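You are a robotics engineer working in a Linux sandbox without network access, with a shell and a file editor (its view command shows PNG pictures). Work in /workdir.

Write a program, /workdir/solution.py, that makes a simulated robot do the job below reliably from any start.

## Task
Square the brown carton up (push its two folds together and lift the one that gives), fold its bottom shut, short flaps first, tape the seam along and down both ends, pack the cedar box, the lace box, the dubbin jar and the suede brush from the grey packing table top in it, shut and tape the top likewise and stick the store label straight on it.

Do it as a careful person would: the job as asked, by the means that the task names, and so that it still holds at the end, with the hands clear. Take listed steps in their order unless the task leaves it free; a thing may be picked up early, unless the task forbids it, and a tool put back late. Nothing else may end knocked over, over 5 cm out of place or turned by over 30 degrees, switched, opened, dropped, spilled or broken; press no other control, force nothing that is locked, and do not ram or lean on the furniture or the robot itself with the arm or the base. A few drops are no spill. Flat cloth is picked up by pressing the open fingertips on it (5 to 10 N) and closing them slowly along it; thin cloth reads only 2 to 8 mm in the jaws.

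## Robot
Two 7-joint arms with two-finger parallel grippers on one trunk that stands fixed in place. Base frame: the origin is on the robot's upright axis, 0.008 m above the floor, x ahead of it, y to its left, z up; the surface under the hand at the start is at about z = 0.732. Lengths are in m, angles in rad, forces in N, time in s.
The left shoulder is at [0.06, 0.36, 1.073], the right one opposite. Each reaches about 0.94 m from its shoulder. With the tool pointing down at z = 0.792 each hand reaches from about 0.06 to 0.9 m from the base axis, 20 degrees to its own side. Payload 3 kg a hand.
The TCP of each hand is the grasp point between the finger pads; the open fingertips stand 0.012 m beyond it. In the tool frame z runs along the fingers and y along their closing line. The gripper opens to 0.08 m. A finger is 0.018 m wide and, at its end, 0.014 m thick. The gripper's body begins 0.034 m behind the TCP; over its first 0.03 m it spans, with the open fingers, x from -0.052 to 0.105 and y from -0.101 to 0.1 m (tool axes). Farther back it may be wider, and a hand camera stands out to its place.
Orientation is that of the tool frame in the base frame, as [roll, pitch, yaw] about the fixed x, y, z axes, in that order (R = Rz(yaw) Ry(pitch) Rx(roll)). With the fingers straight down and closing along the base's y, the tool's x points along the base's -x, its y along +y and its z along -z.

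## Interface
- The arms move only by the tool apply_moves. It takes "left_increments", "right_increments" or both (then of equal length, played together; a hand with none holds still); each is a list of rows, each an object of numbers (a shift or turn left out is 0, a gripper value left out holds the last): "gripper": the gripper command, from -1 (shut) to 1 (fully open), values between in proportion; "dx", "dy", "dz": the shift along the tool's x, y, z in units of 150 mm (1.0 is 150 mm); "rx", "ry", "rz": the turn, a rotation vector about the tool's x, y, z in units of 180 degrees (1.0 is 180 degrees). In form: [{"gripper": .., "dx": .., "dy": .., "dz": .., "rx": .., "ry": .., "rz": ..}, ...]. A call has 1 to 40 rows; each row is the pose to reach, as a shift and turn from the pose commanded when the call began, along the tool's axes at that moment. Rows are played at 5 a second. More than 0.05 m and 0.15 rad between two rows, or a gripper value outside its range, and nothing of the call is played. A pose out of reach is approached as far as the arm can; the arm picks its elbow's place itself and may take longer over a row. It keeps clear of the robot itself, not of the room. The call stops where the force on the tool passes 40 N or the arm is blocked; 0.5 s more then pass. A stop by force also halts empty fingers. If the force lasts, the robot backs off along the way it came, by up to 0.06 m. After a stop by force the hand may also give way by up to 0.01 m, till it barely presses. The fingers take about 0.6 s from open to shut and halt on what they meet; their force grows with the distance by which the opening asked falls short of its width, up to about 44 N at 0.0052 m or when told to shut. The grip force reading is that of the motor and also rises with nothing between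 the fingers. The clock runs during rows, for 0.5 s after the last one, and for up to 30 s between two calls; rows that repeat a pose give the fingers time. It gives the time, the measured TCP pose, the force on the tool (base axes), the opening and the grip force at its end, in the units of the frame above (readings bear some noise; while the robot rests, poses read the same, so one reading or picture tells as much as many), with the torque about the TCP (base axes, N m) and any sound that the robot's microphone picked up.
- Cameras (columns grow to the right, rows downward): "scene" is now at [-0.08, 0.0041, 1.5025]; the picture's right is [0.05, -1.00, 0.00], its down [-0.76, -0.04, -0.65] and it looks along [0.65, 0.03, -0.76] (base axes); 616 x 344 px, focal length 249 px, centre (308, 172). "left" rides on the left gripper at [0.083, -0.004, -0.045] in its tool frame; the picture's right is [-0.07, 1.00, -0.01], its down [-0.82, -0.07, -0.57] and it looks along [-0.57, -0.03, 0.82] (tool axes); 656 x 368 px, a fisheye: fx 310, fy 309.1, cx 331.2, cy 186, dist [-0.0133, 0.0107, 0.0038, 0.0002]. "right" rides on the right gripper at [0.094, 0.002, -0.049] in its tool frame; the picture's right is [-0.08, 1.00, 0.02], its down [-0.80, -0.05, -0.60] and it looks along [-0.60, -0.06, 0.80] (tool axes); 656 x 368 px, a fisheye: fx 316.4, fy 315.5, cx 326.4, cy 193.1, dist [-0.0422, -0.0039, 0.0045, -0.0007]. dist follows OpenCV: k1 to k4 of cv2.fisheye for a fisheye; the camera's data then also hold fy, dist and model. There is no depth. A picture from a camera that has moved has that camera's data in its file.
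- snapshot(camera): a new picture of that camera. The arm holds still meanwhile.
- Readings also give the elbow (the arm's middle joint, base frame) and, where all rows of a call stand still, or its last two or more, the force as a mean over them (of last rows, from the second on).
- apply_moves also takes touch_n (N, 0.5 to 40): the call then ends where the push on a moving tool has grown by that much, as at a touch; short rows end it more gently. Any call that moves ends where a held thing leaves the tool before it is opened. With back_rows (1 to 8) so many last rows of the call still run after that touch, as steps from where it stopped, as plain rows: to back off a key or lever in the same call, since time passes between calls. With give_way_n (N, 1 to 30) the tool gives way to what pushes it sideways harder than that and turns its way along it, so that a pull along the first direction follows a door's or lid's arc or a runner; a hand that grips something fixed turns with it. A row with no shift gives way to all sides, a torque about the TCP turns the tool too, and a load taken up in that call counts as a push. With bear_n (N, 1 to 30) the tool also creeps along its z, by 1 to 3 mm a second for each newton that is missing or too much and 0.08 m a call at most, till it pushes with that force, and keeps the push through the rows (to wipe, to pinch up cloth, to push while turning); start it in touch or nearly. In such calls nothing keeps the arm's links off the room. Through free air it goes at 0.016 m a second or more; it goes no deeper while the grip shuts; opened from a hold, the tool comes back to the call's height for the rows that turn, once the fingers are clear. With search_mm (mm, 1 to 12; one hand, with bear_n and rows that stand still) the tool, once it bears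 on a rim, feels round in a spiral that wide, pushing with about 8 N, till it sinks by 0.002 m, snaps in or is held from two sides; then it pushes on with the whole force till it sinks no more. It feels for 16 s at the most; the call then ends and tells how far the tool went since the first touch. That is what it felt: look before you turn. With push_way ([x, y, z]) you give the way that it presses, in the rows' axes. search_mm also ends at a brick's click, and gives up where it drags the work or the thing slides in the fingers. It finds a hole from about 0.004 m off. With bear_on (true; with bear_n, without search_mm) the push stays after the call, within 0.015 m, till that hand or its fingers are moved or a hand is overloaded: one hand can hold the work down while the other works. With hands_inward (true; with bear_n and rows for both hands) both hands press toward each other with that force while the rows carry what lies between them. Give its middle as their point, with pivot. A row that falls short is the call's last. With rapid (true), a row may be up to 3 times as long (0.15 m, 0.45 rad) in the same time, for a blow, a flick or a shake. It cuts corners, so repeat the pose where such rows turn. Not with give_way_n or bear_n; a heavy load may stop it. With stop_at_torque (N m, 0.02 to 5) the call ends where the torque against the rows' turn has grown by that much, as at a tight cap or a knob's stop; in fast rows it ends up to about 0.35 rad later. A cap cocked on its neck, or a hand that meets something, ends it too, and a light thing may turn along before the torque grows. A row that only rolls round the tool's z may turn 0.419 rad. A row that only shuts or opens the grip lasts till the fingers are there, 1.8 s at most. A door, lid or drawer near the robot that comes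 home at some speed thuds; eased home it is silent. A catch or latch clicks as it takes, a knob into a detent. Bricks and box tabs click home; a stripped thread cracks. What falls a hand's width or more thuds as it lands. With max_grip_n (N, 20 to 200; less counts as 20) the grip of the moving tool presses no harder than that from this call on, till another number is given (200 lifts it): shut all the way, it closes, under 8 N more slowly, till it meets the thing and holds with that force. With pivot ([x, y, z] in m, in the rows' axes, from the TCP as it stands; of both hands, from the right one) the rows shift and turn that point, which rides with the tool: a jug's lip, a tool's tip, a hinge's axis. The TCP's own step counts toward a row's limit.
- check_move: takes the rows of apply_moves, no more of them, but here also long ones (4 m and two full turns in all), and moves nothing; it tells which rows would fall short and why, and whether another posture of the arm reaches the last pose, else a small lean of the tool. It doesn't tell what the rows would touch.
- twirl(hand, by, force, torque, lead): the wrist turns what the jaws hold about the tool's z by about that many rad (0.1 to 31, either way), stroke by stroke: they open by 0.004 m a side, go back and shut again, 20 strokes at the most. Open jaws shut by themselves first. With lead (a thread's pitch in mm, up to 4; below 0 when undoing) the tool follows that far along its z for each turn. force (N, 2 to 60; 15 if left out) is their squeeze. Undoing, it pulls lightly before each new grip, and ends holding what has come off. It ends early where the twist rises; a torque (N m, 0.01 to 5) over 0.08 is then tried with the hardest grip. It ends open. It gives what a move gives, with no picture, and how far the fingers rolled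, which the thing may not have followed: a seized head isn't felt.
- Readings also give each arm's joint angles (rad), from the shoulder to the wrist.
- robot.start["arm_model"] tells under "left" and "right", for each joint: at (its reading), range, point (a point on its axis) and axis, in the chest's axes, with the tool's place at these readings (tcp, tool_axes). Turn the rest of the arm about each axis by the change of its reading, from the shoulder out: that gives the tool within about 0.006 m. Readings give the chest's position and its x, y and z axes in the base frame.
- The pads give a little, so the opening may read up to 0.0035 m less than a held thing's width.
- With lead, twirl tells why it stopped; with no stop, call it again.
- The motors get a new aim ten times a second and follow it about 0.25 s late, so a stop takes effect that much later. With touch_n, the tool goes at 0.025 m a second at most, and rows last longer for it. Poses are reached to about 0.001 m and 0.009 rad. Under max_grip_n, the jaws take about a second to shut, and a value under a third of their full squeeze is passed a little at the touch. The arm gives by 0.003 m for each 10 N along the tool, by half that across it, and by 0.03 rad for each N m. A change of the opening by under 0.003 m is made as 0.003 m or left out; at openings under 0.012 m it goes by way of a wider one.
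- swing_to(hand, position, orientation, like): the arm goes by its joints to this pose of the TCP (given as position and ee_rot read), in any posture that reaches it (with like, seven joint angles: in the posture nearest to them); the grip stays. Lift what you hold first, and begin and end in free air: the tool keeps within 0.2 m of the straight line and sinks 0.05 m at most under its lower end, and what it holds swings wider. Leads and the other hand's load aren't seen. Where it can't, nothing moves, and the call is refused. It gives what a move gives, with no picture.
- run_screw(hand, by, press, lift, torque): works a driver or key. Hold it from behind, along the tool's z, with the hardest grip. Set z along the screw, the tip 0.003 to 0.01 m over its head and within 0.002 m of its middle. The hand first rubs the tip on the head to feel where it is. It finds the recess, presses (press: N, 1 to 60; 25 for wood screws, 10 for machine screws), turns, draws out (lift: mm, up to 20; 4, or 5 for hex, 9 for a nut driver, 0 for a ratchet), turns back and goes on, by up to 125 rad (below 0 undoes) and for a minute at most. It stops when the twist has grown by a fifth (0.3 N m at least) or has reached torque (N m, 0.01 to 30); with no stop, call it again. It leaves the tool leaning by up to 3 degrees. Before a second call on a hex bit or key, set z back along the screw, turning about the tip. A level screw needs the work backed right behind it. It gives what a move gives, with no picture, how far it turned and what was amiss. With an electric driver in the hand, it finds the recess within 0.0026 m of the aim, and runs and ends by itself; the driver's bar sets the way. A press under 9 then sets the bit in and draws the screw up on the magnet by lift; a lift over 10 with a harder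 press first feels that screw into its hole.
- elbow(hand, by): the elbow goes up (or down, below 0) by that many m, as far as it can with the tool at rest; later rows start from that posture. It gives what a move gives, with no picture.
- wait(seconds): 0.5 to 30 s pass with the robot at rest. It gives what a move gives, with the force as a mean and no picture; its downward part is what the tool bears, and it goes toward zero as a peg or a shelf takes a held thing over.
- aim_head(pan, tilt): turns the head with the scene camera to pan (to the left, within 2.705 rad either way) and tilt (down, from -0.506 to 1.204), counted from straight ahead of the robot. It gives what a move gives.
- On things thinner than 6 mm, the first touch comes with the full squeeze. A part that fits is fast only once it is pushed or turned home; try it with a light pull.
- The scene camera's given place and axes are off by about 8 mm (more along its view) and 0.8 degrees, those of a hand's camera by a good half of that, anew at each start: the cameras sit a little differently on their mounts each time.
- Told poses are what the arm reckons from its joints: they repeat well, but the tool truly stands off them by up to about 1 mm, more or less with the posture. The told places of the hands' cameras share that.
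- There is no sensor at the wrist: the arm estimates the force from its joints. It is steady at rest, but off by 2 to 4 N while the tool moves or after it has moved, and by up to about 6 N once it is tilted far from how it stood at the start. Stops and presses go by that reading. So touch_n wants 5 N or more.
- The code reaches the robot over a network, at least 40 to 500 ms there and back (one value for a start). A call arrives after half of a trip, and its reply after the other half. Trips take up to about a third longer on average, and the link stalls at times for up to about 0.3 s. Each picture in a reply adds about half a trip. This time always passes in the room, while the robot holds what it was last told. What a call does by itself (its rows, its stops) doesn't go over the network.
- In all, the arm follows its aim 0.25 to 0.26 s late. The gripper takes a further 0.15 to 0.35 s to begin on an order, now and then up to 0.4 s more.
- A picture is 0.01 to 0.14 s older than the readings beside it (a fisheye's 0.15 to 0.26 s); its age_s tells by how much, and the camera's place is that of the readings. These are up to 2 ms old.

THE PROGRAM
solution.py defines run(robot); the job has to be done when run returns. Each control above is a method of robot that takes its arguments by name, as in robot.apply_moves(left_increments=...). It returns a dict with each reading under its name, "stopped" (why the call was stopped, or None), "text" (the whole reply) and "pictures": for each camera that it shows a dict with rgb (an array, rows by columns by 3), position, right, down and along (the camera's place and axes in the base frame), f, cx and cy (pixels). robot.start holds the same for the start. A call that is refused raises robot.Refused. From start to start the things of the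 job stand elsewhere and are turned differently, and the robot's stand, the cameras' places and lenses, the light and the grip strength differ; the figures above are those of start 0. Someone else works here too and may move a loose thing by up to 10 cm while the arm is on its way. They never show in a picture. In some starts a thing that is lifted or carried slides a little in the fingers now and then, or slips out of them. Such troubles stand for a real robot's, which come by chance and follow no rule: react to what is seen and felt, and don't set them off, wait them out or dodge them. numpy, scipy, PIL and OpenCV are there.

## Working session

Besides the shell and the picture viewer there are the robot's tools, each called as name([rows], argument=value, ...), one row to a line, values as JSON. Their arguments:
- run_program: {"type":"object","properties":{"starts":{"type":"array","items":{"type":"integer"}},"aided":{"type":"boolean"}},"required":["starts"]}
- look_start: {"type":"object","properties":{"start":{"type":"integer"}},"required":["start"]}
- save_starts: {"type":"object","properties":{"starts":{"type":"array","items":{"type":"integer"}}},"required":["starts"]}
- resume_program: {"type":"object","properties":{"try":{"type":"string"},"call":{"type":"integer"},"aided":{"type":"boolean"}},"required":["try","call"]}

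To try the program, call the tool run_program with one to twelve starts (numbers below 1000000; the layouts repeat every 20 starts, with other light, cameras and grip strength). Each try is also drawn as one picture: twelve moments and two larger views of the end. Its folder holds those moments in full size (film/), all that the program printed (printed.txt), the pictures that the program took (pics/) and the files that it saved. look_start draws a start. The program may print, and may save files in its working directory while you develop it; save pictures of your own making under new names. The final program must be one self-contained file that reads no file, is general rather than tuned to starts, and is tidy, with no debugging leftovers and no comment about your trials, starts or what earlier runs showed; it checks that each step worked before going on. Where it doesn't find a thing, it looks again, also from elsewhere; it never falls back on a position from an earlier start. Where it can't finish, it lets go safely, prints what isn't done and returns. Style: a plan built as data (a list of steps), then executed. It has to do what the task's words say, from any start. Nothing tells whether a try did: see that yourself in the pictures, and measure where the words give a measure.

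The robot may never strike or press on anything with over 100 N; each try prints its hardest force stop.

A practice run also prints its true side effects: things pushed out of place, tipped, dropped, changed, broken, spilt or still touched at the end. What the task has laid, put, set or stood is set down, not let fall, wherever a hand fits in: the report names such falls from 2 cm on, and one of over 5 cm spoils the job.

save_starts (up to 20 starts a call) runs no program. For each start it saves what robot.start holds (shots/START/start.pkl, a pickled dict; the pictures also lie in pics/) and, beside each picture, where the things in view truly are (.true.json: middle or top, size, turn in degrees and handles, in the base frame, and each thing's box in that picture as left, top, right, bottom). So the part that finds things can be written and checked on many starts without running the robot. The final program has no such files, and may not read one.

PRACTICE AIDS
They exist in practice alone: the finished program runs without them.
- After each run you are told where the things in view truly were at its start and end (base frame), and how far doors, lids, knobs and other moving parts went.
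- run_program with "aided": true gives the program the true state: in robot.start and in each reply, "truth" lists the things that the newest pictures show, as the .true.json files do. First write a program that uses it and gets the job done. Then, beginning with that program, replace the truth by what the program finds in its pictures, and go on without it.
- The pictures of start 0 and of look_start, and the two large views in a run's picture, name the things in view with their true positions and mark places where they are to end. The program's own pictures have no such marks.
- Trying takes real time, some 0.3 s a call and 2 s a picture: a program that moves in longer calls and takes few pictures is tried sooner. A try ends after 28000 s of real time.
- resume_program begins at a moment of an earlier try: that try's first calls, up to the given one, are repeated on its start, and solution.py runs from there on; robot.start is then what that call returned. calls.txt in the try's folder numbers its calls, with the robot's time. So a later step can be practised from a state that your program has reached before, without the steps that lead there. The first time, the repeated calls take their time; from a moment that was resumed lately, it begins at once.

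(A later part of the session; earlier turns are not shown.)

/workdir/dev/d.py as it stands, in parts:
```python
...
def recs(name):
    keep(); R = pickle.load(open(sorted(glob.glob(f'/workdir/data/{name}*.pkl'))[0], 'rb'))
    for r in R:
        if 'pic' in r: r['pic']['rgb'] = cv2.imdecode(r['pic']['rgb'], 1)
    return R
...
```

```bash
cd /workdir && cat src/00_head.py src/20_arms.py src/30_poses.py src/55_bench.py src/70_plan.py
```

```text
"""Make up the brown carton, pack it, tape it and label it.

The job is the list PLAN at the end of this file; run() carries it out step by step.
Lengths are in metres and angles in degrees, unless a name says otherwise.
"""
import contextlib
import functools
import itertools
import re
from collections import namedtuple

import cv2
import numpy as np
from scipy import ndimage
from scipy.spatial import ConvexHull, cKDTree
from scipy.spatial.transform import Rotation

X, Y, Z = np.eye(3)
HANDS = ('left', 'right')
SIDE = {'left': 1, 'right': -1}

# The carton: its creases, its flaps and its board.
LONG, SHORT, WALL, FLAP, BOARD = 0.22, 0.15, 0.101, 0.076, 0.0035
FLAT_LENGTH, TUBE_LENGTH, FLAT_THICKNESS, FLAT_ANGLE = LONG + SHORT, WALL + 2 * FLAP, 0.012, 2
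RIM_ON_FLAPS, RIM_UPRIGHT = 0.176, 0.1025      # height of the upper long flaps' creases

# About how far the upper flaps (right long, far short, left long, near short) are folded in at each stage.
OPEN, SHORTS_IN, HALF_SHUT, SHUT = (0, 0, 0, 0), (0, 58, 0, 58), (48, 90, 44, 90), (90, 90, 90, 90)
SPREAD, SPREAD_SHORTS_IN = (-50, 0, -50, 0), (-50, 58, -50, 58)

# The goods: their size; how far from the middle, how deep and at what lean they are gripped;
# and the roll, tilt and place (e, s, up) of the hand that sets them down in the carton.
Good = namedtuple('Good', 'size grip stow')
GOODS = {'suede brush': Good((0.11, 0.036, 0.032), (0.02, 0.004, 17), (-33, 25, 0.0, 0.017, 0.053)),
         'cedar box': Good((0.1, 0.05, 0.036), (0.015, 0.004, 12), (0, 20, 0.004, 0.013, 0.05)),
         'lace box': Good((0.095, 0.04, 0.026), (0.008, 0.004, 15), (-33, 15, -0.004, 0.008, 0.072)),
         'dubbin jar': Good((0.052, 0.052, 0.044), (0.0, 0.008, 8), (0, 8, 0.003, 0.002, 0.083))}

# The tape gun, in its own frame: x toward the nose, z along the roll's axle.
GUN_WIDTH, ROLLER_RADIUS = 0.058, 0.0125
GUN_HANDLE_Y, GUN_ROLLER = -0.017, np.array([0.141, -0.05, GUN_WIDTH / 2])
GUN_SEAT = (-0.029, 0.033)           # x and z of the grip on the handle, with a finger against the roll
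HIGH_GUN_SEAT = (-0.029, 0.042)      # keeps the palm above the label feeder
GUN_LEVERAGE = 7      # when the gun twists in the jaws, its roller yields so many times as far as they open

LABEL_LENGTH, LABEL_WIDTH, FEEDER_HEIGHT = 0.09, 0.06, 0.075
LABEL_OFF_SEAM = -0.036      # the label goes on the right long flap
FIXTURES = ('blue store box', 'green store box', 'leaflet', 'tape gun', 'label')
TABLE_WIDTH, TABLE_HEIGHT = 1.2, 0.74      # the height is a first guess, till it is measured


class Trouble(Exception):
    """A step did not go as it should."""


class Blocked(Trouble):
    """A move was stopped or fell short."""


class Slipped(Trouble):
    """What the hand held is no longer in it."""


def expect(condition, complaint):
    if not condition:
        raise Trouble(complaint)


# ---------------------------------------------------------------- the arms

ROW_LIMIT, JAW_LIMIT = 40, 0.08
Hold = namedtuple('Hold', 'least_width put_back')
WRIST_STOP = {'left': -40, 'right': 55}     # camera heading that a wrist cannot turn through


def tip_and_twist(hand, R):
    """An orientation as the tipping of the fingers and the twist about them (rad)."""
    z = R[:, 2]
    tipping = unit(np.cross(-Z, z)) * np.arccos(np.clip(-z[2], -1, 1))
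    twist = heading(Rotation.from_rotvec(-tipping).apply(R[:, 0]))
    twist = (twist - WRIST_STOP[hand]) % 360 + WRIST_STOP[hand]
    return np.array([tipping[0], tipping[1], np.radians(twist)])


def orientation(angles):
    return Rotation.from_rotvec([angles[0], angles[1], 0]).as_matrix() @ upright(np.degrees(angles[2]))


def angle_between(A, B):
    return Rotation.from_matrix(A.T @ B).magnitude()


class Arms:
    """Moves the hands along poses given in the base frame."""

    def __init__(self, robot):
        self.robot = robot
        self.readings = dict(robot.start)
        self.aim = {hand: self.pose(hand) for hand in HANDS}      # what each hand was last told
        self.holds = dict.fromkeys(HANDS)                         # what each hand holds

    def pose(self, hand):
        R = Rotation.from_euler('xyz', self.readings[hand + '_ee_rot']).as_matrix()
        return Pose(np.array(self.readings[hand + '_position'], float), R)

    def width(self, hand):
        return float(self.readings[hand + '_gripper_width'])

    def force(self, hand):
        return np.array(self.readings[hand + '_ft_force'], float)

    def call(self, control, **arguments):
        reply = getattr(self.robot, control)(**arguments)
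        self.readings.update(reply)
        return reply

    def rows(self, paths, step, turn):
        """Paths cut into rows of at most that step (m) and turn (rad), in time with each other."""
        rows = {hand: [] for hand in paths}
        last = {hand: np.r_[self.aim[hand].p, tip_and_twist(hand, self.aim[hand].R)] for hand in paths}
        for poses in zip(*paths.values()):
            goal = {hand: np.r_[pose.p, tip_and_twist(hand, pose.R)] for hand, pose in zip(paths, poses)}
            gaps = [goal[hand] - last[hand] for hand in paths]
            count = max(max(np.linalg.norm(d[:3]) / step, (np.hypot(*d[3:5]) + abs(d[5])) / turn) for d in gaps)
            count = max(1, int(np.ceil(count - 1e-6)))
            for hand, pose in zip(paths, poses):
                for v in np.linspace(last[hand], goal[hand], count + 1)[1:]:
                    rows[hand].append(Pose(v[:3], orientation(v[3:]), pose.width))
            last = goal
        return rows

    def increments(self, rows):
        arguments = {}
        for hand, poses in rows.items():
            start, coded = self.aim[hand], []
            for pose in poses:
                shift = start.R.T @ (pose.p - start.p) / 0.15
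                turn = Rotation.from_matrix(start.R.T @ pose.R).as_rotvec() / np.pi
                row = dict(zip(('dx', 'dy', 'dz', 'rx', 'ry', 'rz'), map(float, [*shift, *turn])))
                if pose.width is not None:
                    row['gripper'] = float(np.clip(2 * pose.width / JAW_LIMIT - 1, -1, 1))
                coded.append(row)
            arguments[hand + '_increments'] = coded
        return arguments

    def go(self, paths, step=0.04, turn=0.14, hold=0, **options):
        """Play {hand: poses}. Returns whether a touch that was asked for ended the move."""
        rows = {hand: poses + poses[-1:] * hold for hand, poses in self.rows(paths, step, turn).items()}
        alarms = 0
        while any(rows.values()):
            count = min(len(list(itertools.takewhile(lambda pose: angle_between(self.aim[hand].R, pose.R) < 2.9,
                                                     poses[:ROW_LIMIT]))) for hand, poses in rows.items())
            reply = self.call('apply_moves', **self.increments({h: r[:count] for h, r in rows.items()}), **options)
            reason = reply['stopped'] or ('out of reach' if 'out of reach' in reply['text'] else None)
            for hand, poses in rows.items():
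                self.aim[hand] = self.pose(hand) if reason else poses[count - 1].jaws(None)
            for hand in rows:
                self.check_hold(hand)
            if reason and 'left the tool' in reason and alarms < 3:
                alarms += 1
                row = re.search(r'row (\d+)', reason)
                count = int(row.group(1)) - 1 if row else count
            elif reason and 'touch_n' in options and 'out of reach' not in reason:
                return True
            elif reason:
                raise Blocked(reason)
            rows = {hand: poses[count:] for hand, poses in rows.items()}
        return False

    def move(self, hand, *poses, **options):
        return self.go({hand: poses}, **options)

    def both(self, *pairs, **options):
        """Play (left pose, right pose) pairs."""
        return self.go(dict(zip(HANDS, zip(*pairs))), **options)

    def shift(self, hand, by, width=None, **options):
        return self.move(hand, self.aim[hand].moved(by).jaws(width), **options)

    def settle(self, *hands):
        """In free air a hand is where it was told to be."""
        for hand in hands:
            self.aim[hand] = self.pose(hand)

    def straighten(self, hand):
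        """The elbow wanders as an arm works: bring it back in line with the hand, which stays where it is."""
        q, aim = self.readings[hand + '_joint angles'], self.aim[hand]
        if abs(q[2]) > 0.25:
            with contextlib.suppress(self.robot.Refused):
                self.call('swing_to', hand=hand, position=aim.p.tolist(), like=[float(v) for v in (q[0] + q[2], 0, 0, *q[3:])],
                          orientation=Rotation.from_matrix(aim.R).as_euler('xyz').tolist())

    def shut(self, hand, force=200):
        """Shut the jaws, and tell how wide they stay."""
        self.shift(hand, 0, width=0, hold=4, max_grip_n=force)
        return self.width(hand)

    def pinch_flap(self, hand):
        expect(self.shut(hand) > 0.001, 'the flap is not between the fingers')
        self.holds[hand] = Hold(0.001, lambda: self.release(hand, 0.04))

    def check_hold(self, hand):
        if self.holds[hand] and self.width(hand) < self.holds[hand].least_width:
            self.holds[hand] = None
            raise Slipped(f'the {hand} hand is empty')

    def release(self, hand, *widths):
        self.holds[hand] = None
        self.move(hand, *[self.aim[hand].jaws(width) for width in widths], hold=2, max_grip_n=200)

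    def bear(self, hand, newtons, stay=True):
        """Press down with that force; it stays on while the other hand works."""
        aim = self.aim[hand]
        self.move(hand, aim, hold=5, bear_n=newtons, bear_on=stay, push_way=[float(v) for v in aim.R.T @ -Z])
        self.aim[hand] = Pose(self.pose(hand).p - 0.0003 * newtons * Z, aim.R)


# ---------------------------------------------------------------- where the hands go

TIP = 0.011      # from the TCP to the fingertips


def fingertip(point, R, width, edge=0, side=0.0):
    """The pose that puts the fingertips on a point: edge 1 is their camera side, -1 the other."""
    return Pose(point - R @ [0.009 * edge, side, TIP], R, width)


def sliding(flat, hold, up):
    """Both hands side by side on the flat carton."""
    line = flat.shifted(*hold[:2], turn=hold[2])
    return tuple(fingertip(line(0, 0.1 * side, FLAT_THICKNESS + up), pointing(-Z, side * line.s), 0) for side in (1, -1))


def at_folds(flat, a, b, tilt_a, tilt_b):
    """Both hands against the folds of the lying carton, which are at a and b (along, up)."""
    return tuple(fingertip(flat(along - FLAT_LENGTH / 2, 0, up), leaning(inward, tilt, -inward), 0, edge=-1)
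                 for (along, up), tilt, inward in ((a, tilt_a, flat.e), (b, tilt_b, -flat.e)))


def prising(flat, angle, squeeze, up=0.0, bite=0.0):
    """The folds pushed together and the right one lifted, till the walls stand at that angle.

    The fingertips' edges have to meet the folds level with the creases, or the carton locks; bite raises the right one.
    """
    return at_folds(flat, (squeeze / 2, up + BOARD + 0.001),
                    (LONG + SHORT * cos(angle) - squeeze / 2, up + BOARD + 0.0013 + SHORT * sin(angle) + bite), 7, 12)


def overbending(flat, angle, slope, tilt_a, tilt_b, squeeze, lift):
    """The open carton between the hands, with the line between its folds rising at that slope."""
    diagonal = np.array([LONG + SHORT * cos(angle), SHORT * sin(angle)])
    rocked = max(heading(diagonal) - slope, 0)
    a = np.array([LONG - LONG * cos(rocked), LONG * sin(rocked) + lift + BOARD])
    b = a + (np.linalg.norm(diagonal) - squeeze) * np.array([cos(slope), sin(slope)])
    return at_folds(flat, a, b, tilt_a, tilt_b)


# Angle between the walls, slope between the folds, lean of each hand, squeeze and lift.
OVERBENDING = ((55, 12, 12, 12, 0.003, 0.004), (70, 5, 18, 14, 0.002, 0.006), (90, 0, 25, 16, 0.001, 0.008),
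               (108, 0, 31, 16, 0, 0.008), (126, 0, 40, 16, 0, 0.008))
CARRYING = (115, 0, 33, 16, 0, 0.05)
EASING = ((115, 0, 33, 16, 0, 0.015), (115, 12, 38, 12, 0, 0.004), (105, 18, 36, 12, 0, 0.002), (95, 22, 32, 12, 0, 0.002),
          (85, 25, 27, 12, 0, 0.002), (75, 27, 21, 12, 0, 0.002))


def upending(tube, height, angle, lift, width=0):
    """The right hand on the upper bottom flap of the lying tube, which is tipped up by that angle."""
    turn = rot(-tube.e, angle)
    middle = tube(0, 0, TUBE_LENGTH / 2 * sin(angle) + (height / 2 + 0.002) * cos(angle) + lift)
    return Pose(middle + turn @ (-(TUBE_LENGTH / 2 - 0.02) * tube.s + height / 2 * Z),
                turn @ pointing(tube.s, tube.e), width)


def on_flap(crease, inward, angle, radius, off):
    """A point off the outer face of a flap that is folded inward by that angle."""
    return crease + radius * (sin(angle) * inward + cos(angle) * Z) + off * (sin(angle) * Z - cos(angle) * inward)


def on_bottom_short_flaps(rim, angle, off=0.0, up=0.0):
    """Both hands on the short flaps of the carton that stands crosswise, leaning out past its upright long flaps."""
    return tuple(Pose(on_flap(rim(end * LONG / 2, -0.008, up - BOARD), -end * rim.e, angle, 0.042, 0.0175 + off),
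                      leaning(-end * rim.e, 42, -rim.s), 0) for end in (-1, 1))


def on_top_short_flaps(rim, angle, off=0.0, up=0.0):
    """The left hand on the far short flap and the right on the near one, equally far from the creases."""
    poses = []
    for end, tilt in ((1, 10), (-1, 40)):
        inward = -end * rim.e
        R = leaning(inward, tilt, end * rim.s)
        bulk = 0.014 * abs((cos(angle) * inward - sin(angle) * Z) @ R[:, 1])
        radius = np.interp(angle, [0, 30, 80], [0.068 - 0.014 * sin(tilt), 0.066 - 0.014 * sin(tilt + 30), 0.043])
        poses.append(fingertip(on_flap(rim(end * LONG / 2, 0, up - BOARD), inward, angle, radius, bulk + off), R, 0))
    return tuple(poses)


def holding_short_flaps(rim, up):
    return Pose(rim(0, 0.04, up + 0.002), pointing(-Z, rim.s), JAW_LIMIT)


def on_long_flap(rim, hand, angle, up=0.0, by_edge=False):
    """A hand on the long flap on its side. The right one ends nearly upright, to hold the carton.

    An empty carton would slide from a plain push, so there the sloping fingertips press on the flap's edge.
    """
    inward = -SIDE[hand] * rim.s
    e, last_tilt = {'left': (0.0, 33), 'right': (0.03, 13)}[hand]
    tilt = np.interp(angle, [-25, 0, 57, 90] if by_edge else [-20, 20, 57, 90], [33 * by_edge, 33, 33, last_tilt])
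    R = leaning(inward, tilt, -inward)
    off = BOARD + 0.018 * sin(max(0, angle + tilt - 90))
    if by_edge:
        radius, off = np.interp(angle, [0, 12, 35, 55, 90], [0.083, 0.079, 0.077, 0.072, 0.06]), off * ramp(angle, 0, 40)
    else:
        radius = np.interp(angle, [-25, -10, 50, 90], [FLAP, 0.066, 0.066, 0.055])
    point = on_flap(rim(e, SIDE[hand] * SHORT / 2, up), inward, angle, radius, off)
    return fingertip(point + R[:, 2] * TIP * ramp(angle, -10, -25), R, JAW_LIMIT, edge=-1)


def holding_long_flaps(face, up, width):
    return fingertip(face(-0.07, 0, up), leaning(face.e, 10, -face.e), width, edge=1)


def pressing(face, e, s, up, width=0, tilt=10):
    """The left fingertips on the carton's upper face."""
    return fingertip(face(e, s, up), leaning(-face.s, tilt, face.s), width, edge=1)


def spreading(rim, angle, radius=0.062):
    """Both hands inside the long flaps, which are bent outward by that angle."""
    return tuple(Pose(on_flap(rim(0, side * SHORT / 2), side * rim.s, angle, radius, 0.017),
                      leaning(-side * rim.s, 18 - 10 * ramp(angle, 0, 45), side * rim.s), 0) for side in (1, -1))


def holding_gun(origin, axes, seat=GUN_SEAT):
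    return Pose(origin + axes @ [seat[0], GUN_HANDLE_Y, seat[1]], axes @ pointing(-Z, -X))


def gun_in_hand(hand, seat, points):
    """Where points of the gun are, with the hand at that pose."""
    grip = holding_gun(0, np.eye(3), seat)
    return hand.world((points - grip.p) @ grip.R)


def rearing_gun(place, share, seat=GUN_SEAT):
    """The gun part of the way from lying at a place to hanging nose down.

    Its nose stays just over the table meanwhile: held out level, its weight would twist it in the fingers.
    """
    axes = rot(Z, place.yaw * (1 - share)) @ rot(Y, 75 * share) @ rot(X, 90 * share ** 1.5)
    pose = holding_gun(0, axes, seat)
    lowest = (corners_of(KINDS['tape gun'].solids) @ axes[2]).min()
    into_reach = np.clip(0.55 - place.origin[0], -0.12, 0.06) * share
    return Pose(place(seat[0] + into_reach, GUN_HANDLE_Y, pose.p[2] - lowest + 0.003 * (share > 0)), pose.R)


def taping(face, e, up, pitch, seat=GUN_SEAT):
    """The gun over the seam, nose down by that pitch, with the roller's axle at (e, up)."""
    axes = rot(face.s, pitch) @ np.column_stack([face.e, Z, -face.s])
    return holding_gun(face(e, 0, up) - axes @ GUN_ROLLER, axes, seat)


def clamping(place, angle, below, squeeze, lift):
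    """Both hands against the long walls, that far below the taped face, with the carton turned over by that angle."""
    half = (RIM_ON_FLAPS + BOARD) / 2
    turn, tilt = rot(place.s, angle), 13 * (1 - angle / 90)
    middle = place(0, 0, (LONG / 2 + BOARD) * abs(sin(angle)) + half * abs(cos(angle)) + lift)
    edge = -1 if tilt > 0 else 1
    poses = []
    for inward in (-place.s, place.s):
        point = -0.05 * place.e + (half - below - 0.009 * edge) * Z - inward * (SHORT / 2 + BOARD + 0.001 - squeeze)
        poses.append(fingertip(middle + turn @ point, turn @ leaning(inward, 90 - tilt, -Z), JAW_LIMIT, edge))
    return tuple(poses)


def reaching_in(place, roll, tilt, e, s, up, width=None):
    """The left hand in the open carton, with its palm lengthwise between the short walls."""
    R = rot(place.s, -roll) @ rot(place.e, tilt) @ pointing(-Z, place.s)
    return Pose(place(e + 0.074 * (R[:, 2] @ place.e), s, up), R, width)


def gripping(name, place, turn, lean=None):
    """The left hand round one of the goods, with its camera turned by that angle from the thing's length."""
    (_, width, height), (off_middle, depth, packing_lean), _ = GOODS[name]
    along = place.shifted(turn=turn)
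    return Pose(along(off_middle, 0, height - depth), leaning(along.e, packing_lean if lean is None else lean, along.e),
                width + 0.024)


def dragging(name, place, turn):
    return fingertip(place(z=GOODS[name].size[2]), upright(place.yaw + turn), 0)


def peeling(label, side, slant, out, up, width):
    """The right hand at a front corner of the label, with its lower pad that far outside it and above the feeder.

    The fingers come from that side, or slant from there toward the front.
    """
    toward = -side * label.s * cos(slant) - label.e * sin(slant)
    R = leaning(toward, 57, side * np.cross(Z, toward))
    pad = label(0.0355 + 0.003 * sin(slant), side * 0.026, FEEDER_HEIGHT + up) - out * toward
    return Pose(pad + R[:, 1] * np.sign(R[2, 1]) * width / 2, R, width)


def laying_label(spot, side, slant, up, width, back=0.0, dip=3):
    """The right hand that holds the label by that corner, level over a spot."""
    toward = spot.s * cos(slant) + side * spot.e * sin(slant)
    return Pose(spot(-side * 0.0355, -LABEL_WIDTH / 2, up + width / 2) - back * toward,
                rot(spot.s, dip * side) @ pointing(toward, side * np.cross(Z, toward)), width)


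# ---------------------------------------------------------------- the robot at the table

def lookout(hand, forward=0.0, inward=0.0):
    return Pose(np.array([0.38 + forward, (0.47 - inward) * SIDE[hand], 1.15]), upright(180), JAW_LIMIT)


def watching(hand, place):
    """A hand above and beside a place, with its camera turned on it."""
    outward = SIDE[hand] * Y
    return within_reach(hand, Pose(place(z=0.33) + 0.23 * outward, leaning(-outward, 10, outward), JAW_LIMIT))


class Bench:
    """The robot, and what it knows about the things on the table."""

    def __init__(self, robot):
        self.arms = Arms(robot)
        self.cameras = {'left': Camera((0.003, 0.005)), 'right': Camera((0.003, 0.005)), 'scene': Camera((0.006, 0.01))}
        self.things = {}       # the place of each thing
        self.bites = itertools.cycle((0.0, 0.0013, -0.0015))      # heights to try at the fold that gives
        self.carton = self.work = self.squaring = None

    def look(self, *names):
        views = []
        for name in names or self.cameras:
            picture = self.arms.call('snapshot', camera=name)['pictures'][name]
            tool = self.arms.pose(name).jaws(self.arms.width(name)) if name in HANDS else None
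            views.append(View(self.cameras[name], picture, tool))
        return views

    def watch(self, place, hands=HANDS):
        self.arms.go({hand: [watching(hand, place)] for hand in hands}, hold=1)
        views = self.look(*hands, 'scene')
        for hand in hands:
            self.arms.straighten(hand)
        return views

    def overviews(self, hands=HANDS):
        """Views of the whole table, from one standpoint after another."""
        for forward, inward in ((0, 0), (0.2, 0.1), (0.12, 0.27)):
            self.arms.go({hand: [lookout(hand, forward, inward)] for hand in hands}, hold=1)
            yield self.look(*hands, 'scene')

    def rise(self, *hands, height=0.29):
        """Take hands straight up, clear of all that is on the table."""
        height += self.things['table'].origin[2] if 'table' in self.things else TABLE_HEIGHT
        low = {hand: height - self.arms.aim[hand].p[2] for hand in hands if self.arms.aim[hand].p[2] < height}
        if low:
            self.arms.go({hand: [within_reach(hand, self.arms.aim[hand].moved(share * up * Z)) for share in (0.5, 1)]
                          for hand, up in low.items()})
            self.arms.settle(*low)

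    def solids_round(self, name):
        return solids_of(self.things, [other for other in self.things if other != name]) + self.carton.solids

    def find(self, name, views, near=None):
        """Look for a thing near a place or on the whole table, and note where it is."""
        table = self.things['table']
        others = solids_of(self.things, [other for other in self.things if other != name and other not in GOODS])
        others += self.carton.solids + self.carton.place.put([block(LONG, SHORT, RIM_UPRIGHT)])

        def allowed(points):
            return (on_table(table, points) > 0) & (clearance(points[..., None, :] + 0.004 * Z, others) > 0.005)

        around, reach = (near, (0.13, 0.13)) if near else (table.shifted(0.28), (0.28, TABLE_WIDTH / 2))
        place = find(name, views, around, reach, allowed)
        if place:
            self.things[name] = place
        return place

    def seek(self, name, hands):
        """Look for a thing all over the table."""
        self.rise(*hands)
        if not any(self.find(name, views) for views in self.overviews(hands)):
            raise Trouble(f'the {name} is nowhere to be seen')

    def hover(self, hand, name, hold, heights):
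        """Bring a hand down toward the pose hold(place) at a thing, and find the thing anew from each of the heights."""
        self.rise(hand)
        for _ in range(5):
            for height in heights:
                expected = self.things[name]
                pose = within_reach(hand, hold(expected).moved(height * Z).jaws(JAW_LIMIT))
                above = within_reach(hand, pose.moved(max(0, self.arms.aim[hand].p[2] - pose.p[2]) * Z))
                self.arms.move(hand, above, pose, hold=1)
                place = self.find(name, self.look(hand), near=expected)
                if not (place and place.distance(expected) < 0.02 and abs(wrap(place.yaw - expected.yaw)) < 15):
                    break
            else:
                return place
            self.rise(hand)
            if not self.find(name, self.look(hand), near=expected):
                self.seek(name, [hand])
        raise Trouble(f'the {name} does not stay where it is seen')

    def see_carton(self, *guesses, hands=HANDS):
        """Measure the carton. Each guess tells how it may have changed since it was last seen."""
        guesses = [self.carton._replace(**changes) for changes in guesses or [{}]]
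        for views in itertools.chain([self.watch(guesses[0].place, hands)], self.overviews(hands)):
            fits = [fit_carton(views, guess) for guess in guesses]
            if max(fit.agreement for fit in fits) < 0.7:
                fits += [fit_carton(views, relocated(views, guess)) for guess in guesses]
            best = max(fits, key=lambda fit: fit.agreement)
            self.fits = fits  # DEV
            if best.agreement > 0.55:
                self.carton = best.values
                return self.carton
        raise Trouble('the carton does not look as it should')


# ---------------------------------------------------------------- the plan

Step = namedtuple('Step', 'what do arguments', defaults=[()])
PLAN = [
    Step('find the things', survey),
    Step('make room on the table', make_room),
    Step('slide the flat carton clear', slide_carton),
    Step('square the carton up', square_up),
    Step('stand it bottom up', stand_on_top),
    Step('fold the short bottom flaps', crease_bottom_short_flaps),
    Step('turn the seam toward the robot', turn_lengthwise),
    Step('fold the long bottom flaps', fold_long_flaps),
    Step('tape the bottom', tape_seam),
    Step('turn the carton over', turn_over),
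    Step('bend the long top flaps out', spread_long_flaps),
    *(Step(f'pack the {name}', pack, [name]) for name in GOODS),
    Step('fold the short top flaps', crease_top_short_flaps),
    Step('fold the long top flaps', fold_long_flaps),
    Step('tape the top', tape_seam),
    Step('stick the label on', stick_label),
    Step('take the hands away', withdraw),
]


def let_go(bench):
    """Put back what the hands hold and take them clear."""
    arms = bench.arms
    for hand in HANDS:
        try:
            if arms.holds[hand]:
                arms.holds[hand].put_back()
            arms.shift(hand, 0.005 * Z - 0.035 * arms.aim[hand].R[:, 2], step=0.01)
        except (Trouble, arms.robot.Refused) as trouble:
            print(f'While freeing the {hand} hand: {trouble}')
    for hand in HANDS:
        try:
            bench.rise(hand, height=0.35)
        except (Trouble, arms.robot.Refused) as trouble:
            print(f'While raising the {hand} hand: {trouble}')


def attempt(bench, step):
    for _ in range(6):
        try:
            step.do(bench, *step.arguments)
            return True
        except (Trouble, bench.arms.robot.Refused) as trouble:
            print(f'Trying to {step.what}: {trouble}')
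            let_go(bench)
    return False


def run(robot):
    bench = Bench(robot)
    for number, step in enumerate(PLAN):
        if not attempt(bench, step):
            print('Not done:', '; '.join(left.what for left in PLAN[number:]))
            return
    print('The carton is packed, taped and labelled.')
```

```bash
cd /workdir && grep -E 'ROLL|GUN|GRIP|heard' runs/085_start103/log.txt | cut -c1-260; ls runs/085_start103/pics | head -30; cat dev/ov.py | head -120
```

```text
GRIP 23.1
ROLL 88 [138.8   0.2 -55.2] give [-1.2  0.2 -0.2] [ 2.7  2.2 -4.3] [ 0.2  1.6 17.5] 0.0218 0
GUN in hand [-0.027  0.018  0.012] tilt 90
ROLL 88 [126.5  -0.1 -54.6] give [ 4.5 -0.1  0.4] [ 7.   2.3 -3.9] [-0.1  1.6 17.5] 0.0218 0
ROLL 88 [124.7  -0.3 -54.6] give [ 5.7 -0.3  0.4] [ 7.8  1.7 -4.3] [-0.2  1.5 17.7] 0.0222 0
ROLL 88 [123.   -1.2 -54.6] give [ 7.  -1.2  0.4] [ 8.8  1.9 -4. ] [-0.3  1.5 17.8] 0.0222 0
ROLL 88 [119.9  -1.9 -54.8] give [ 6.9 -1.9  0.2] [ 8.9  1.6 -3.7] [-0.3  1.5 17.9] 0.0226 0
ROLL 88 [116.5  -1.5 -55.1] give [ 6.5 -1.5 -0.1] [ 8.5  1.2 -5. ] [-0.5  1.7 17.8] 0.0226 0
ROLL 88 [113.8  -1.9 -54.8] give [ 7.8 -1.9  0.2] [ 8.9  1.4 -5. ] [-0.4  1.7 17.7] 0.023 0
  #169 t326 L1969 l [0.449 0.169 0.936] F[-1  2 18] w33.5 r* [0.647 0.158 1.088] F[ 8  3 -5] w23.0  heard: rip
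ROLL 88 [112.7  -1.4  -8.3] give [ 6.7 -1.4 -0.3] [ 7.7  2.9 -5. ] [-0.6  1.7 17.9] 0.023 1
ROLL 88 [145.3   0.6  -8. ] give [-0.7  0.6  0. ] [ 2.8  2.2 -4.7] [ 0.   1.6 17.6] 0.0218 0
GUN in hand [-0.029  0.017  0.013] tilt 91
  #173 t334 L1972 l [0.449 0.169 0.936] F[ 0  1 18] w33.5 r* [0.557 0.158 1.108] F[4 2 4] w21.8  heard: rip, rip
ROLL 88 [18.4  1.3 12.2] give [-1.6  1.3  2.7] [3.7 2.5 3.7] [ 0.4  1.4 17.5] 0.0218 2
  #176 t342 L1976 l [0.445 0.369 1.011] F[0 0 0] w34.7 r* [0.401 0.156 1.11 ] F[4 3 6] w21.8  heard: rip, rip, rip
ROLL 80 [-113.2    1.1   12.3] give [0.3 1.1 2.8] [3.8 2.9 5.8] [0.  0.  0.3] 0.0218 3
ROLL 10 [-134.9    0.4   13.1] give [-0.9  0.4  0.6] [ 4.8  2.3 -3. ] [0.1 0.  0.7] 0.0218 0
ROLL 10 [-135.     0.    -5.9] give [-1.   0.   1.1] [ 3.4  1.8 -3. ] [-6.   0.2 18.5] 0.0218 0
ROLL 10 [-123.9    0.3   -5.8] give [-0.9  0.3  1.2] [ 2.4  1.7 -4.7] [-5.9 -0.1 18.4] 0.0218 0
ROLL 10 [-122.3    0.6   -6.1] give [-1.3  0.6  0.9] [ 2.5  2.1 -4.1] [-5.8 -0.2 18.6] 0.0218 0
ROLL 10 [-119.6    0.3   -6. ] give [-0.6  0.3  1. ] [ 2.3  2.4 -2.8] [-5.8 -0.2 18.5] 0.0218 0
ROLL 10 [-117.7    0.9   -6.4] give [-0.7  0.9  0.6] [ 1.8  1.9 -2.7] [-6.9  0.  19.2] 0.0218 0
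ROLL 10 [-117.3    0.4   -6.3] give [-2.3  0.4  0.7] [-0.7  2.  -2.5] [-4.5 -0.5 18.2] 0.0218 0
  #187 t368 L1983 l [0.563 0.164 0.937] F[-4 -1 18] w60.1 r* [0.233 0.154 0.938] F[ 0  1 -2] w21.8  heard: rip
ROLL 10 [-116.9    0.3  -49.5] give [-1.9  0.3  0.5] [ 0.1  1.4 -2.3] [-3.5 -0.7 17.9] 0.0218 1
ROLL 10 [-146.1    0.3  -49.1] give [-0.1  0.3  0.9] [ 3.5  2.3 -3.2] [-4.  -0.6 17.9] 0.0218 0
GUN in hand [-0.029  0.017  0.013] tilt 90
167_left.json
167_left.png
168_right.json
168_right.png
169_scene.json
169_scene.png
178_right.json
178_right.png
180_right.json
180_right.png
193_right.json
193_right.png
194_scene.json
194_scene.png
203_right.json
203_right.png
204_scene.json
204_scene.png
223_right.json
223_right.png
224_scene.json
224_scene.png


# ---- dev overlay
import pickle, base64, traceback, time
np.set_printoptions(precision=3, suppress=True, linewidth=200)
REC, TRUE, STATES, LOG, QS = [], {}, {}, [], []
def truth(o):
    t = o.get('truth', [])
    if isinstance(t, dict): t = t.get('things', t)
    return {x['name']: x for x in t}
def TL(): return TRUE.get('store label', dict(centre=[0, 0, 0], yaw=0, foot_top_z=0))
def log(*a): LOG.append(' '.join(map(str, a)))
LIM = {'left': [[-2.86234, 2.86234], [-1.72788, 1.72788], [-2.86234, 2.86234], [0.10472, 3.03687], [-2.86234, 2.86234], [-0.57596, 3.12414], [-3.64774, 2.07694]], 'right': [[-2.86234, 2.86234], [-1.72788, 1.72788], [-2.86234, 2.86234], [0.10472, 3.03687], [-2.86234, 2.86234], [-0.57596, 3.12414], [-3.64774, 2.07694]]}
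class Dev: calls = CALLS0; step = -1
_call, _look, _fit, _find = Arms.call, Bench.look, Bench.see_carton, Bench.find
def jm(arms, h):
    q = np.array(arms.readings[h + '_joint angles']); lim = np.array(LIM[h]); m = np.minimum(q - lim[:, 0], lim[:, 1] - q)
    return f' J{m.argmin() + 1}:{m.min():.2f}' if m.min() < 0.15 else ''
def call(self, control, **kw):
    o = _call(self, control, **kw); Dev.calls += 1
    if control not in ('snapshot', 'check_move'):
        QS.append((Dev.calls, [(o[h + '_joint angles'], o[h + '_position'], o[h + '_ee_rot']) for h in HANDS]))
        fr = [f for f in traceback.extract_stack() if f.name in STEPNAMES]
        log(f"  #{Dev.calls} t{o['time_s']:.0f} L{fr[-1].lineno if fr else 0}", *[f"{h[0]}{'*' if h + '_increments' in kw else ''} {self.pose(h).p} F{self.force(h).round().astype(int)} w{self.width(h) * 1000:.1f}{jm(self, h)}" for h in HANDS], (o['stopped'] or '')[:150], *[l[:160] for l in o['text'].split('\n') if 'heard' in l or 'out of reach' in l])
    return o
def look(self, *names):
    V = []
    for c in names or self.cameras:
        V += _look(self, c); o = self.arms.readings; p = dict(o['pictures'][c]); p['rgb'] = cv2.imencode('.png', np.ascontiguousarray(p['rgb']))[1]; t = truth(o)
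        REC.append(dict(tag=Dev.step, call=Dev.calls, cam=c, pic=p, tool=V[-1].tool and tuple(V[-1].tool), truth=t)); TRUE.update({k: {**v, 'call': Dev.calls} for k, v in t.items()})
    g = TRUE.get('red tape gun')
    if self.arms.holds['right'] and self.arms.holds['right'][0] == 0.015 and g: p = self.arms.pose('right'); log('GUN in hand', p.R.T @ (g['centre'] - p.p), 'tilt', g['tilt'])
    return V
def true_carton():
    d = {k[13:]: v for k, v in TRUE.items() if k.startswith('brown carton') and v['call'] > Dev.calls - 3}; s = ''
    for a, b in (('left wall', 'right wall'), ('', 'back wall')):
        if a in d and b in d: s = f"{(np.array(d[a]['centre']) + d[b]['centre']) / 2}"
    if '' in d: s += f" yaw {d['']['yaw']} tilt {d['']['tilt']}"
    return s + ' ' + ' '.join(f"{''.join(w[0] for w in k.split())}={v['now']:.0f}" for k, v in sorted(d.items()) if abs(v.get('now', 0)) > 1.5)
def see_carton(self, *a, **k):
    try: return _fit(self, *a, **k)
    finally:
        c = max(self.fits, key=lambda f: f.agreement).values
        log(f'CARTON {c.stance} {c.place.origin[:2]} {c.place.yaw:.1f} {c.angle:.1f} {np.round(c.flaps).astype(int)} agr', *[f'{f.agreement:.2f}' for f in self.fits], '| true', true_carton())
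def find_(self, name, views, near=None):
    p = _find(self, name, views, near); t = TRUE.get({'tape gun': 'red tape gun', 'label': 'store label'}.get(name, name))
    log('FIND', name, *(['none'] if p is None else [p.values[[0, 1, 3]], np.round(p.info, 2), t and ((p.origin - t['centre'])[:2] * 1000).round()])); return p
Arms.call, Bench.look, Bench.see_carton, Bench.find = call, look, see_carton, find_
def enc(x):
    if isinstance(x, Place): return ('P', x.values.tolist())
    if isinstance(x, Camera): return ('K', {k: enc(v) for k, v in vars(x).items()})
    if isinstance(x, Pose): return ('O', [enc(v) for v in x])
    if isinstance(x, Carton): return ('C', [enc(v) for v in x])
    if isinstance(x, dict): return ('D', {k: enc(v) for k, v in x.items()})
    if isinstance(x, np.ndarray): return ('A', x.tolist())
    return ('V', x)
def dec(x):
    k, v = x
    if k == 'K': c = Camera((0, 0)); vars(c).update({a: dec(b) for a, b in v.items()}); return c
    return {'P': lambda: Place(v[:3], v[3]), 'O': lambda: Pose(*map(dec, v)), 'C': lambda: Carton(*map(dec, v)), 'D': lambda: {a: dec(b) for a, b in v.items()}, 'A': lambda: np.array(v), 'V': lambda: v}[k]()
_init, _run = Bench.__init__, run
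def init(self, robot):
    _init(self, robot); Dev.bench = self
    if STATE: vars(self).update(dec(pickle.loads(base64.b64decode(STATE))))
Bench.__init__ = init
def snapshot_state(bench): return (Dev.calls, enc({k: v for k, v in vars(bench).items() if k not in ('arms', 'fits', 'views', 'bites')}))
def wrapped(i, step):
    def do(bench, *a):
        Dev.step = i; STATES.setdefault(i, snapshot_state(bench)); log(f'STEP {i} {step.what} @{Dev.calls}')
        try: r = step.do(bench, *a)
        except Exception as x: log('FAIL', repr(x)[:200], [f.lineno for f in traceback.extract_tb(x.__traceback__)]); bench.look(); raise
        STATES[i + 1] = snapshot_state(bench); return r
    return step._replace(do=do)
PLAN = [wrapped(i, s) for i, s in enumerate(PLAN)][FIRST:LAST]
def run(robot):
    try: _run(robot)
    except Exception as x:
        if not isinstance(x, Trouble): print(traceback.format_exc()[-700:])
        Dev.bench.look()
    finally:
        STATES['end'] = snapshot_state(Dev.bench); STATES['q'] = QS
        pickle.dump(REC, open('rec.pkl', 'wb')); pickle.dump(STATES, open('states.pkl', 'wb')); open('log.txt', 'w').write('\n'.join(LOG) + '\n')
```

```bash
cd /workdir && cut -c1-170 runs/085_start103/log.txt | grep -v ROLL | sed -n '1,14p;36,62p'; cat dev/sh.py
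```

```text
STEP 98 exp @135
  #136 t264 L1952 l* [0.512 0.4   1.075] F[0 0 0] w79.6 r* [ 0.511 -0.059  1.074] F[3 1 0] w80.0 
  #140 t267 L1952 l [0.511 0.4   1.075] F[ 0 -1  0] w79.6 r [ 0.511 -0.059  1.075] F[3 1 1] w80.0 
CARTON on flaps [0.511 0.17 ] 0.8 87.8 [53 90 45 90] agr 0.86 0.62 | true [0.512 0.169 0.871] yaw 1.0 tilt 90 bbf=45 bw=92 fbf=52 lbf=89 lw=88 rbf=89 rw=88
  #141 t271 L1953 l* [0.448 0.169 1.037] F[0 1 0] w79.6 r* [ 0.5   -0.37   1.149] F[1 2 0] w80.0 
  #142 t272 L1954 l* [0.448 0.17  0.998] F[1 0 0] w79.6 r [ 0.5   -0.37   1.149] F[1 2 1] w80.0 
  #143 t274 L1955 l* [0.448 0.169 0.946] F[3 1 8] w34.3 r [ 0.5   -0.37   1.149] F[1 2 1] w80.0 
  #144 t276 L1956 l* [0.449 0.169 0.938] F[ 2  0 10] w33.5 r [ 0.5   -0.37   1.149] F[1 2 1] w80.0 
  #145 t277 L1957 l* [0.449 0.169 0.936] F[-2  1 18] w33.5 r [ 0.499 -0.37   1.149] F[1 2 1] w80.0 
  #146 t281 L1335 l [0.449 0.169 0.936] F[-2  2 18] w33.5 r* [ 0.606 -0.136  0.987] F[ 2 -1  1] w80.0 
FIND tape gun [ 0.643 -0.103 23.916] [2.76 0.84] [ 0. -0.]
  #148 t283 L1335 l [0.449 0.169 0.936] F[-3  1 18] w33.5 r* [ 0.607 -0.137  0.886] F[2 0 2] w80.0 
FIND tape gun [ 0.643 -0.103 23.644] [2.79 0.58] [ 0. -0.]
  #150 t285 L1336 l [0.449 0.169 0.936] F[-2  1 18] w33.5 r* [ 0.607 -0.137  0.821] F[ 2 -1  1] w49.9 
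  #173 t334 L1972 l [0.449 0.169 0.936] F[ 0  1 18] w33.5 r* [0.557 0.158 1.108] F[4 2 4] w21.8  heard: rip, rip
  #174 t336 L1973 l* [0.448 0.169 0.961] F[ 0  0 -2] w34.7 r [0.557 0.158 1.108] F[3 2 3] w21.8 
  #175 t338 L1974 l* [0.445 0.369 1.011] F[ 0 -1  0] w34.7 r [0.557 0.158 1.108] F[3 2 5] w21.8 
  #176 t342 L1976 l [0.445 0.369 1.011] F[0 0 0] w34.7 r* [0.401 0.156 1.11 ] F[4 3 6] w21.8  heard: rip, rip, rip
  #177 t347 L1977 l [0.445 0.369 1.011] F[0 0 1] w34.7 r* [0.215 0.154 1.   ] F[ 5  2 -3] w21.8 
  #178 t352 L1978 l* [0.562 0.164 0.962] F[-1 -1  0] w59.7 r [0.216 0.153 1.   ] F[ 4  2 -4] w21.8 
  #179 t354 L1979 l* [0.562 0.165 0.937] F[-1 -1  3] w59.7 r [0.216 0.153 1.   ] F[ 4  2 -4] w21.8 
  #180 t356 L1980 l* [0.562 0.164 0.937] F[-6  0 18] w60.1 r [0.215 0.153 1.   ] F[ 4  2 -4] w21.8 
  #181 t358 L1981 l [0.562 0.164 0.937] F[-6  0 18] w60.1 r* [0.215 0.153 0.981] F[ 3  2 -3] w21.8 
  #182 t360 L1982 l [0.562 0.164 0.937] F[-6  0 18] w60.1 r* [0.226 0.154 0.981] F[ 2  2 -5] w21.8 
  #183 t361 L1982 l [0.562 0.164 0.937] F[-6  0 19] w60.1 r* [0.227 0.154 0.981] F[ 2  2 -4] w21.8 
  #184 t362 L1982 l [0.562 0.164 0.937] F[-6  0 18] w60.1 r* [0.23  0.154 0.981] F[ 2  2 -3] w21.8 
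  #185 t364 L1982 l [0.562 0.164 0.937] F[-7  0 19] w60.1 r* [0.232 0.154 0.98 ] F[ 2  2 -3] w21.8 
  #186 t366 L1982 l [0.563 0.164 0.937] F[-4  0 18] w60.1 r* [0.233 0.154 0.981] F[-1  2 -2] w21.8 
  #187 t368 L1983 l [0.563 0.164 0.937] F[-4 -1 18] w60.1 r* [0.233 0.154 0.938] F[ 0  1 -2] w21.8  heard: rip
  #188 t370 L1984 l [0.563 0.164 0.937] F[-4 -1 18] w60.1 r* [0.203 0.153 0.937] F[ 4  2 -3] w21.8 
GUN in hand [-0.029  0.017  0.013] tilt 90
"""sh.py run cols cam slice [x0 x1 y0 y1] : recorded pictures"""
exec(open('/workdir/dev/d.py').read())
a=sys.argv[1:]; R=[r for r in recs(a[0]) if r['cam'][0] in a[2]]; R=eval(f'R[{a[3]}]') if ':' in a[3] else [r for r in R if r['call'] in eval(f'[{a[3]}]')]
x0,x1,y0,y1=map(int,a[4:8]) if len(a)>4 else (0,999,0,999); print([r['call'] for r in R])
save([r['pic']['rgb'][y0:y1,x0:x1] for r in R],cols=int(a[1]))
```

```bash
cd /workdir && cat > /tmp/q.py <<'E'
exec(open('/workdir/dev/d.py').read())
R=recs(sys.argv[1])
for r in R:
    t=r['truth']; 
    print(r['call'],r['cam'],{''.join(w[0] for w in k.split()[2:]):np.round(v['centre'],4).tolist() for k,v in t.items() if k.endswith('wall') or k=='brown carton'})
E
python3 /tmp/q.py 085_start103 | cut -c1-220; python3 dev/sh.py 085_start103 2 rs '-6:'
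```

```text
137 left {'bw': [0.514, 0.246, 0.871], 'lw': [0.4, 0.168, 0.871], 'rw': [0.624, 0.17, 0.871]}
138 right {'': [0.509, 0.092, 0.871], 'bw': [0.514, 0.246, 0.871], 'lw': [0.4, 0.168, 0.871], 'rw': [0.624, 0.17, 0.871]}
139 scene {'': [0.509, 0.092, 0.871], 'bw': [0.514, 0.246, 0.871], 'lw': [0.4, 0.168, 0.871], 'rw': [0.624, 0.17, 0.871]}
147 right {'': [0.51, 0.089, 0.871], 'lw': [0.4, 0.165, 0.871], 'bw': [0.514, 0.243, 0.871]}
149 right {'': [0.51, 0.089, 0.871], 'lw': [0.4, 0.165, 0.871], 'bw': [0.514, 0.243, 0.871]}
161 right {'': [0.51, 0.089, 0.871], 'lw': [0.401, 0.165, 0.871], 'bw': [0.514, 0.243, 0.871], 'rw': [0.624, 0.168, 0.871]}
162 scene {'': [0.51, 0.089, 0.871], 'lw': [0.401, 0.165, 0.871], 'bw': [0.514, 0.243, 0.871], 'rw': [0.624, 0.168, 0.871]}
171 right {'': [0.51, 0.089, 0.871], 'lw': [0.4, 0.165, 0.871], 'bw': [0.514, 0.243, 0.871]}
172 scene {'': [0.51, 0.089, 0.871], 'lw': [0.4, 0.165, 0.871], 'bw': [0.514, 0.243, 0.871]}
189 right {'': [0.52, 0.089, 0.871], 'rw': [0.633, 0.169, 0.871], 'bw': [0.522, 0.243, 0.871], 'lw': [0.409, 0.163, 0.871]}
190 scene {'': [0.52, 0.089, 0.871], 'rw': [0.633, 0.169, 0.871], 'bw': [0.522, 0.243, 0.871], 'lw': [0.409, 0.163, 0.871]}
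[161, 162, 171, 172, 189, 190]
```

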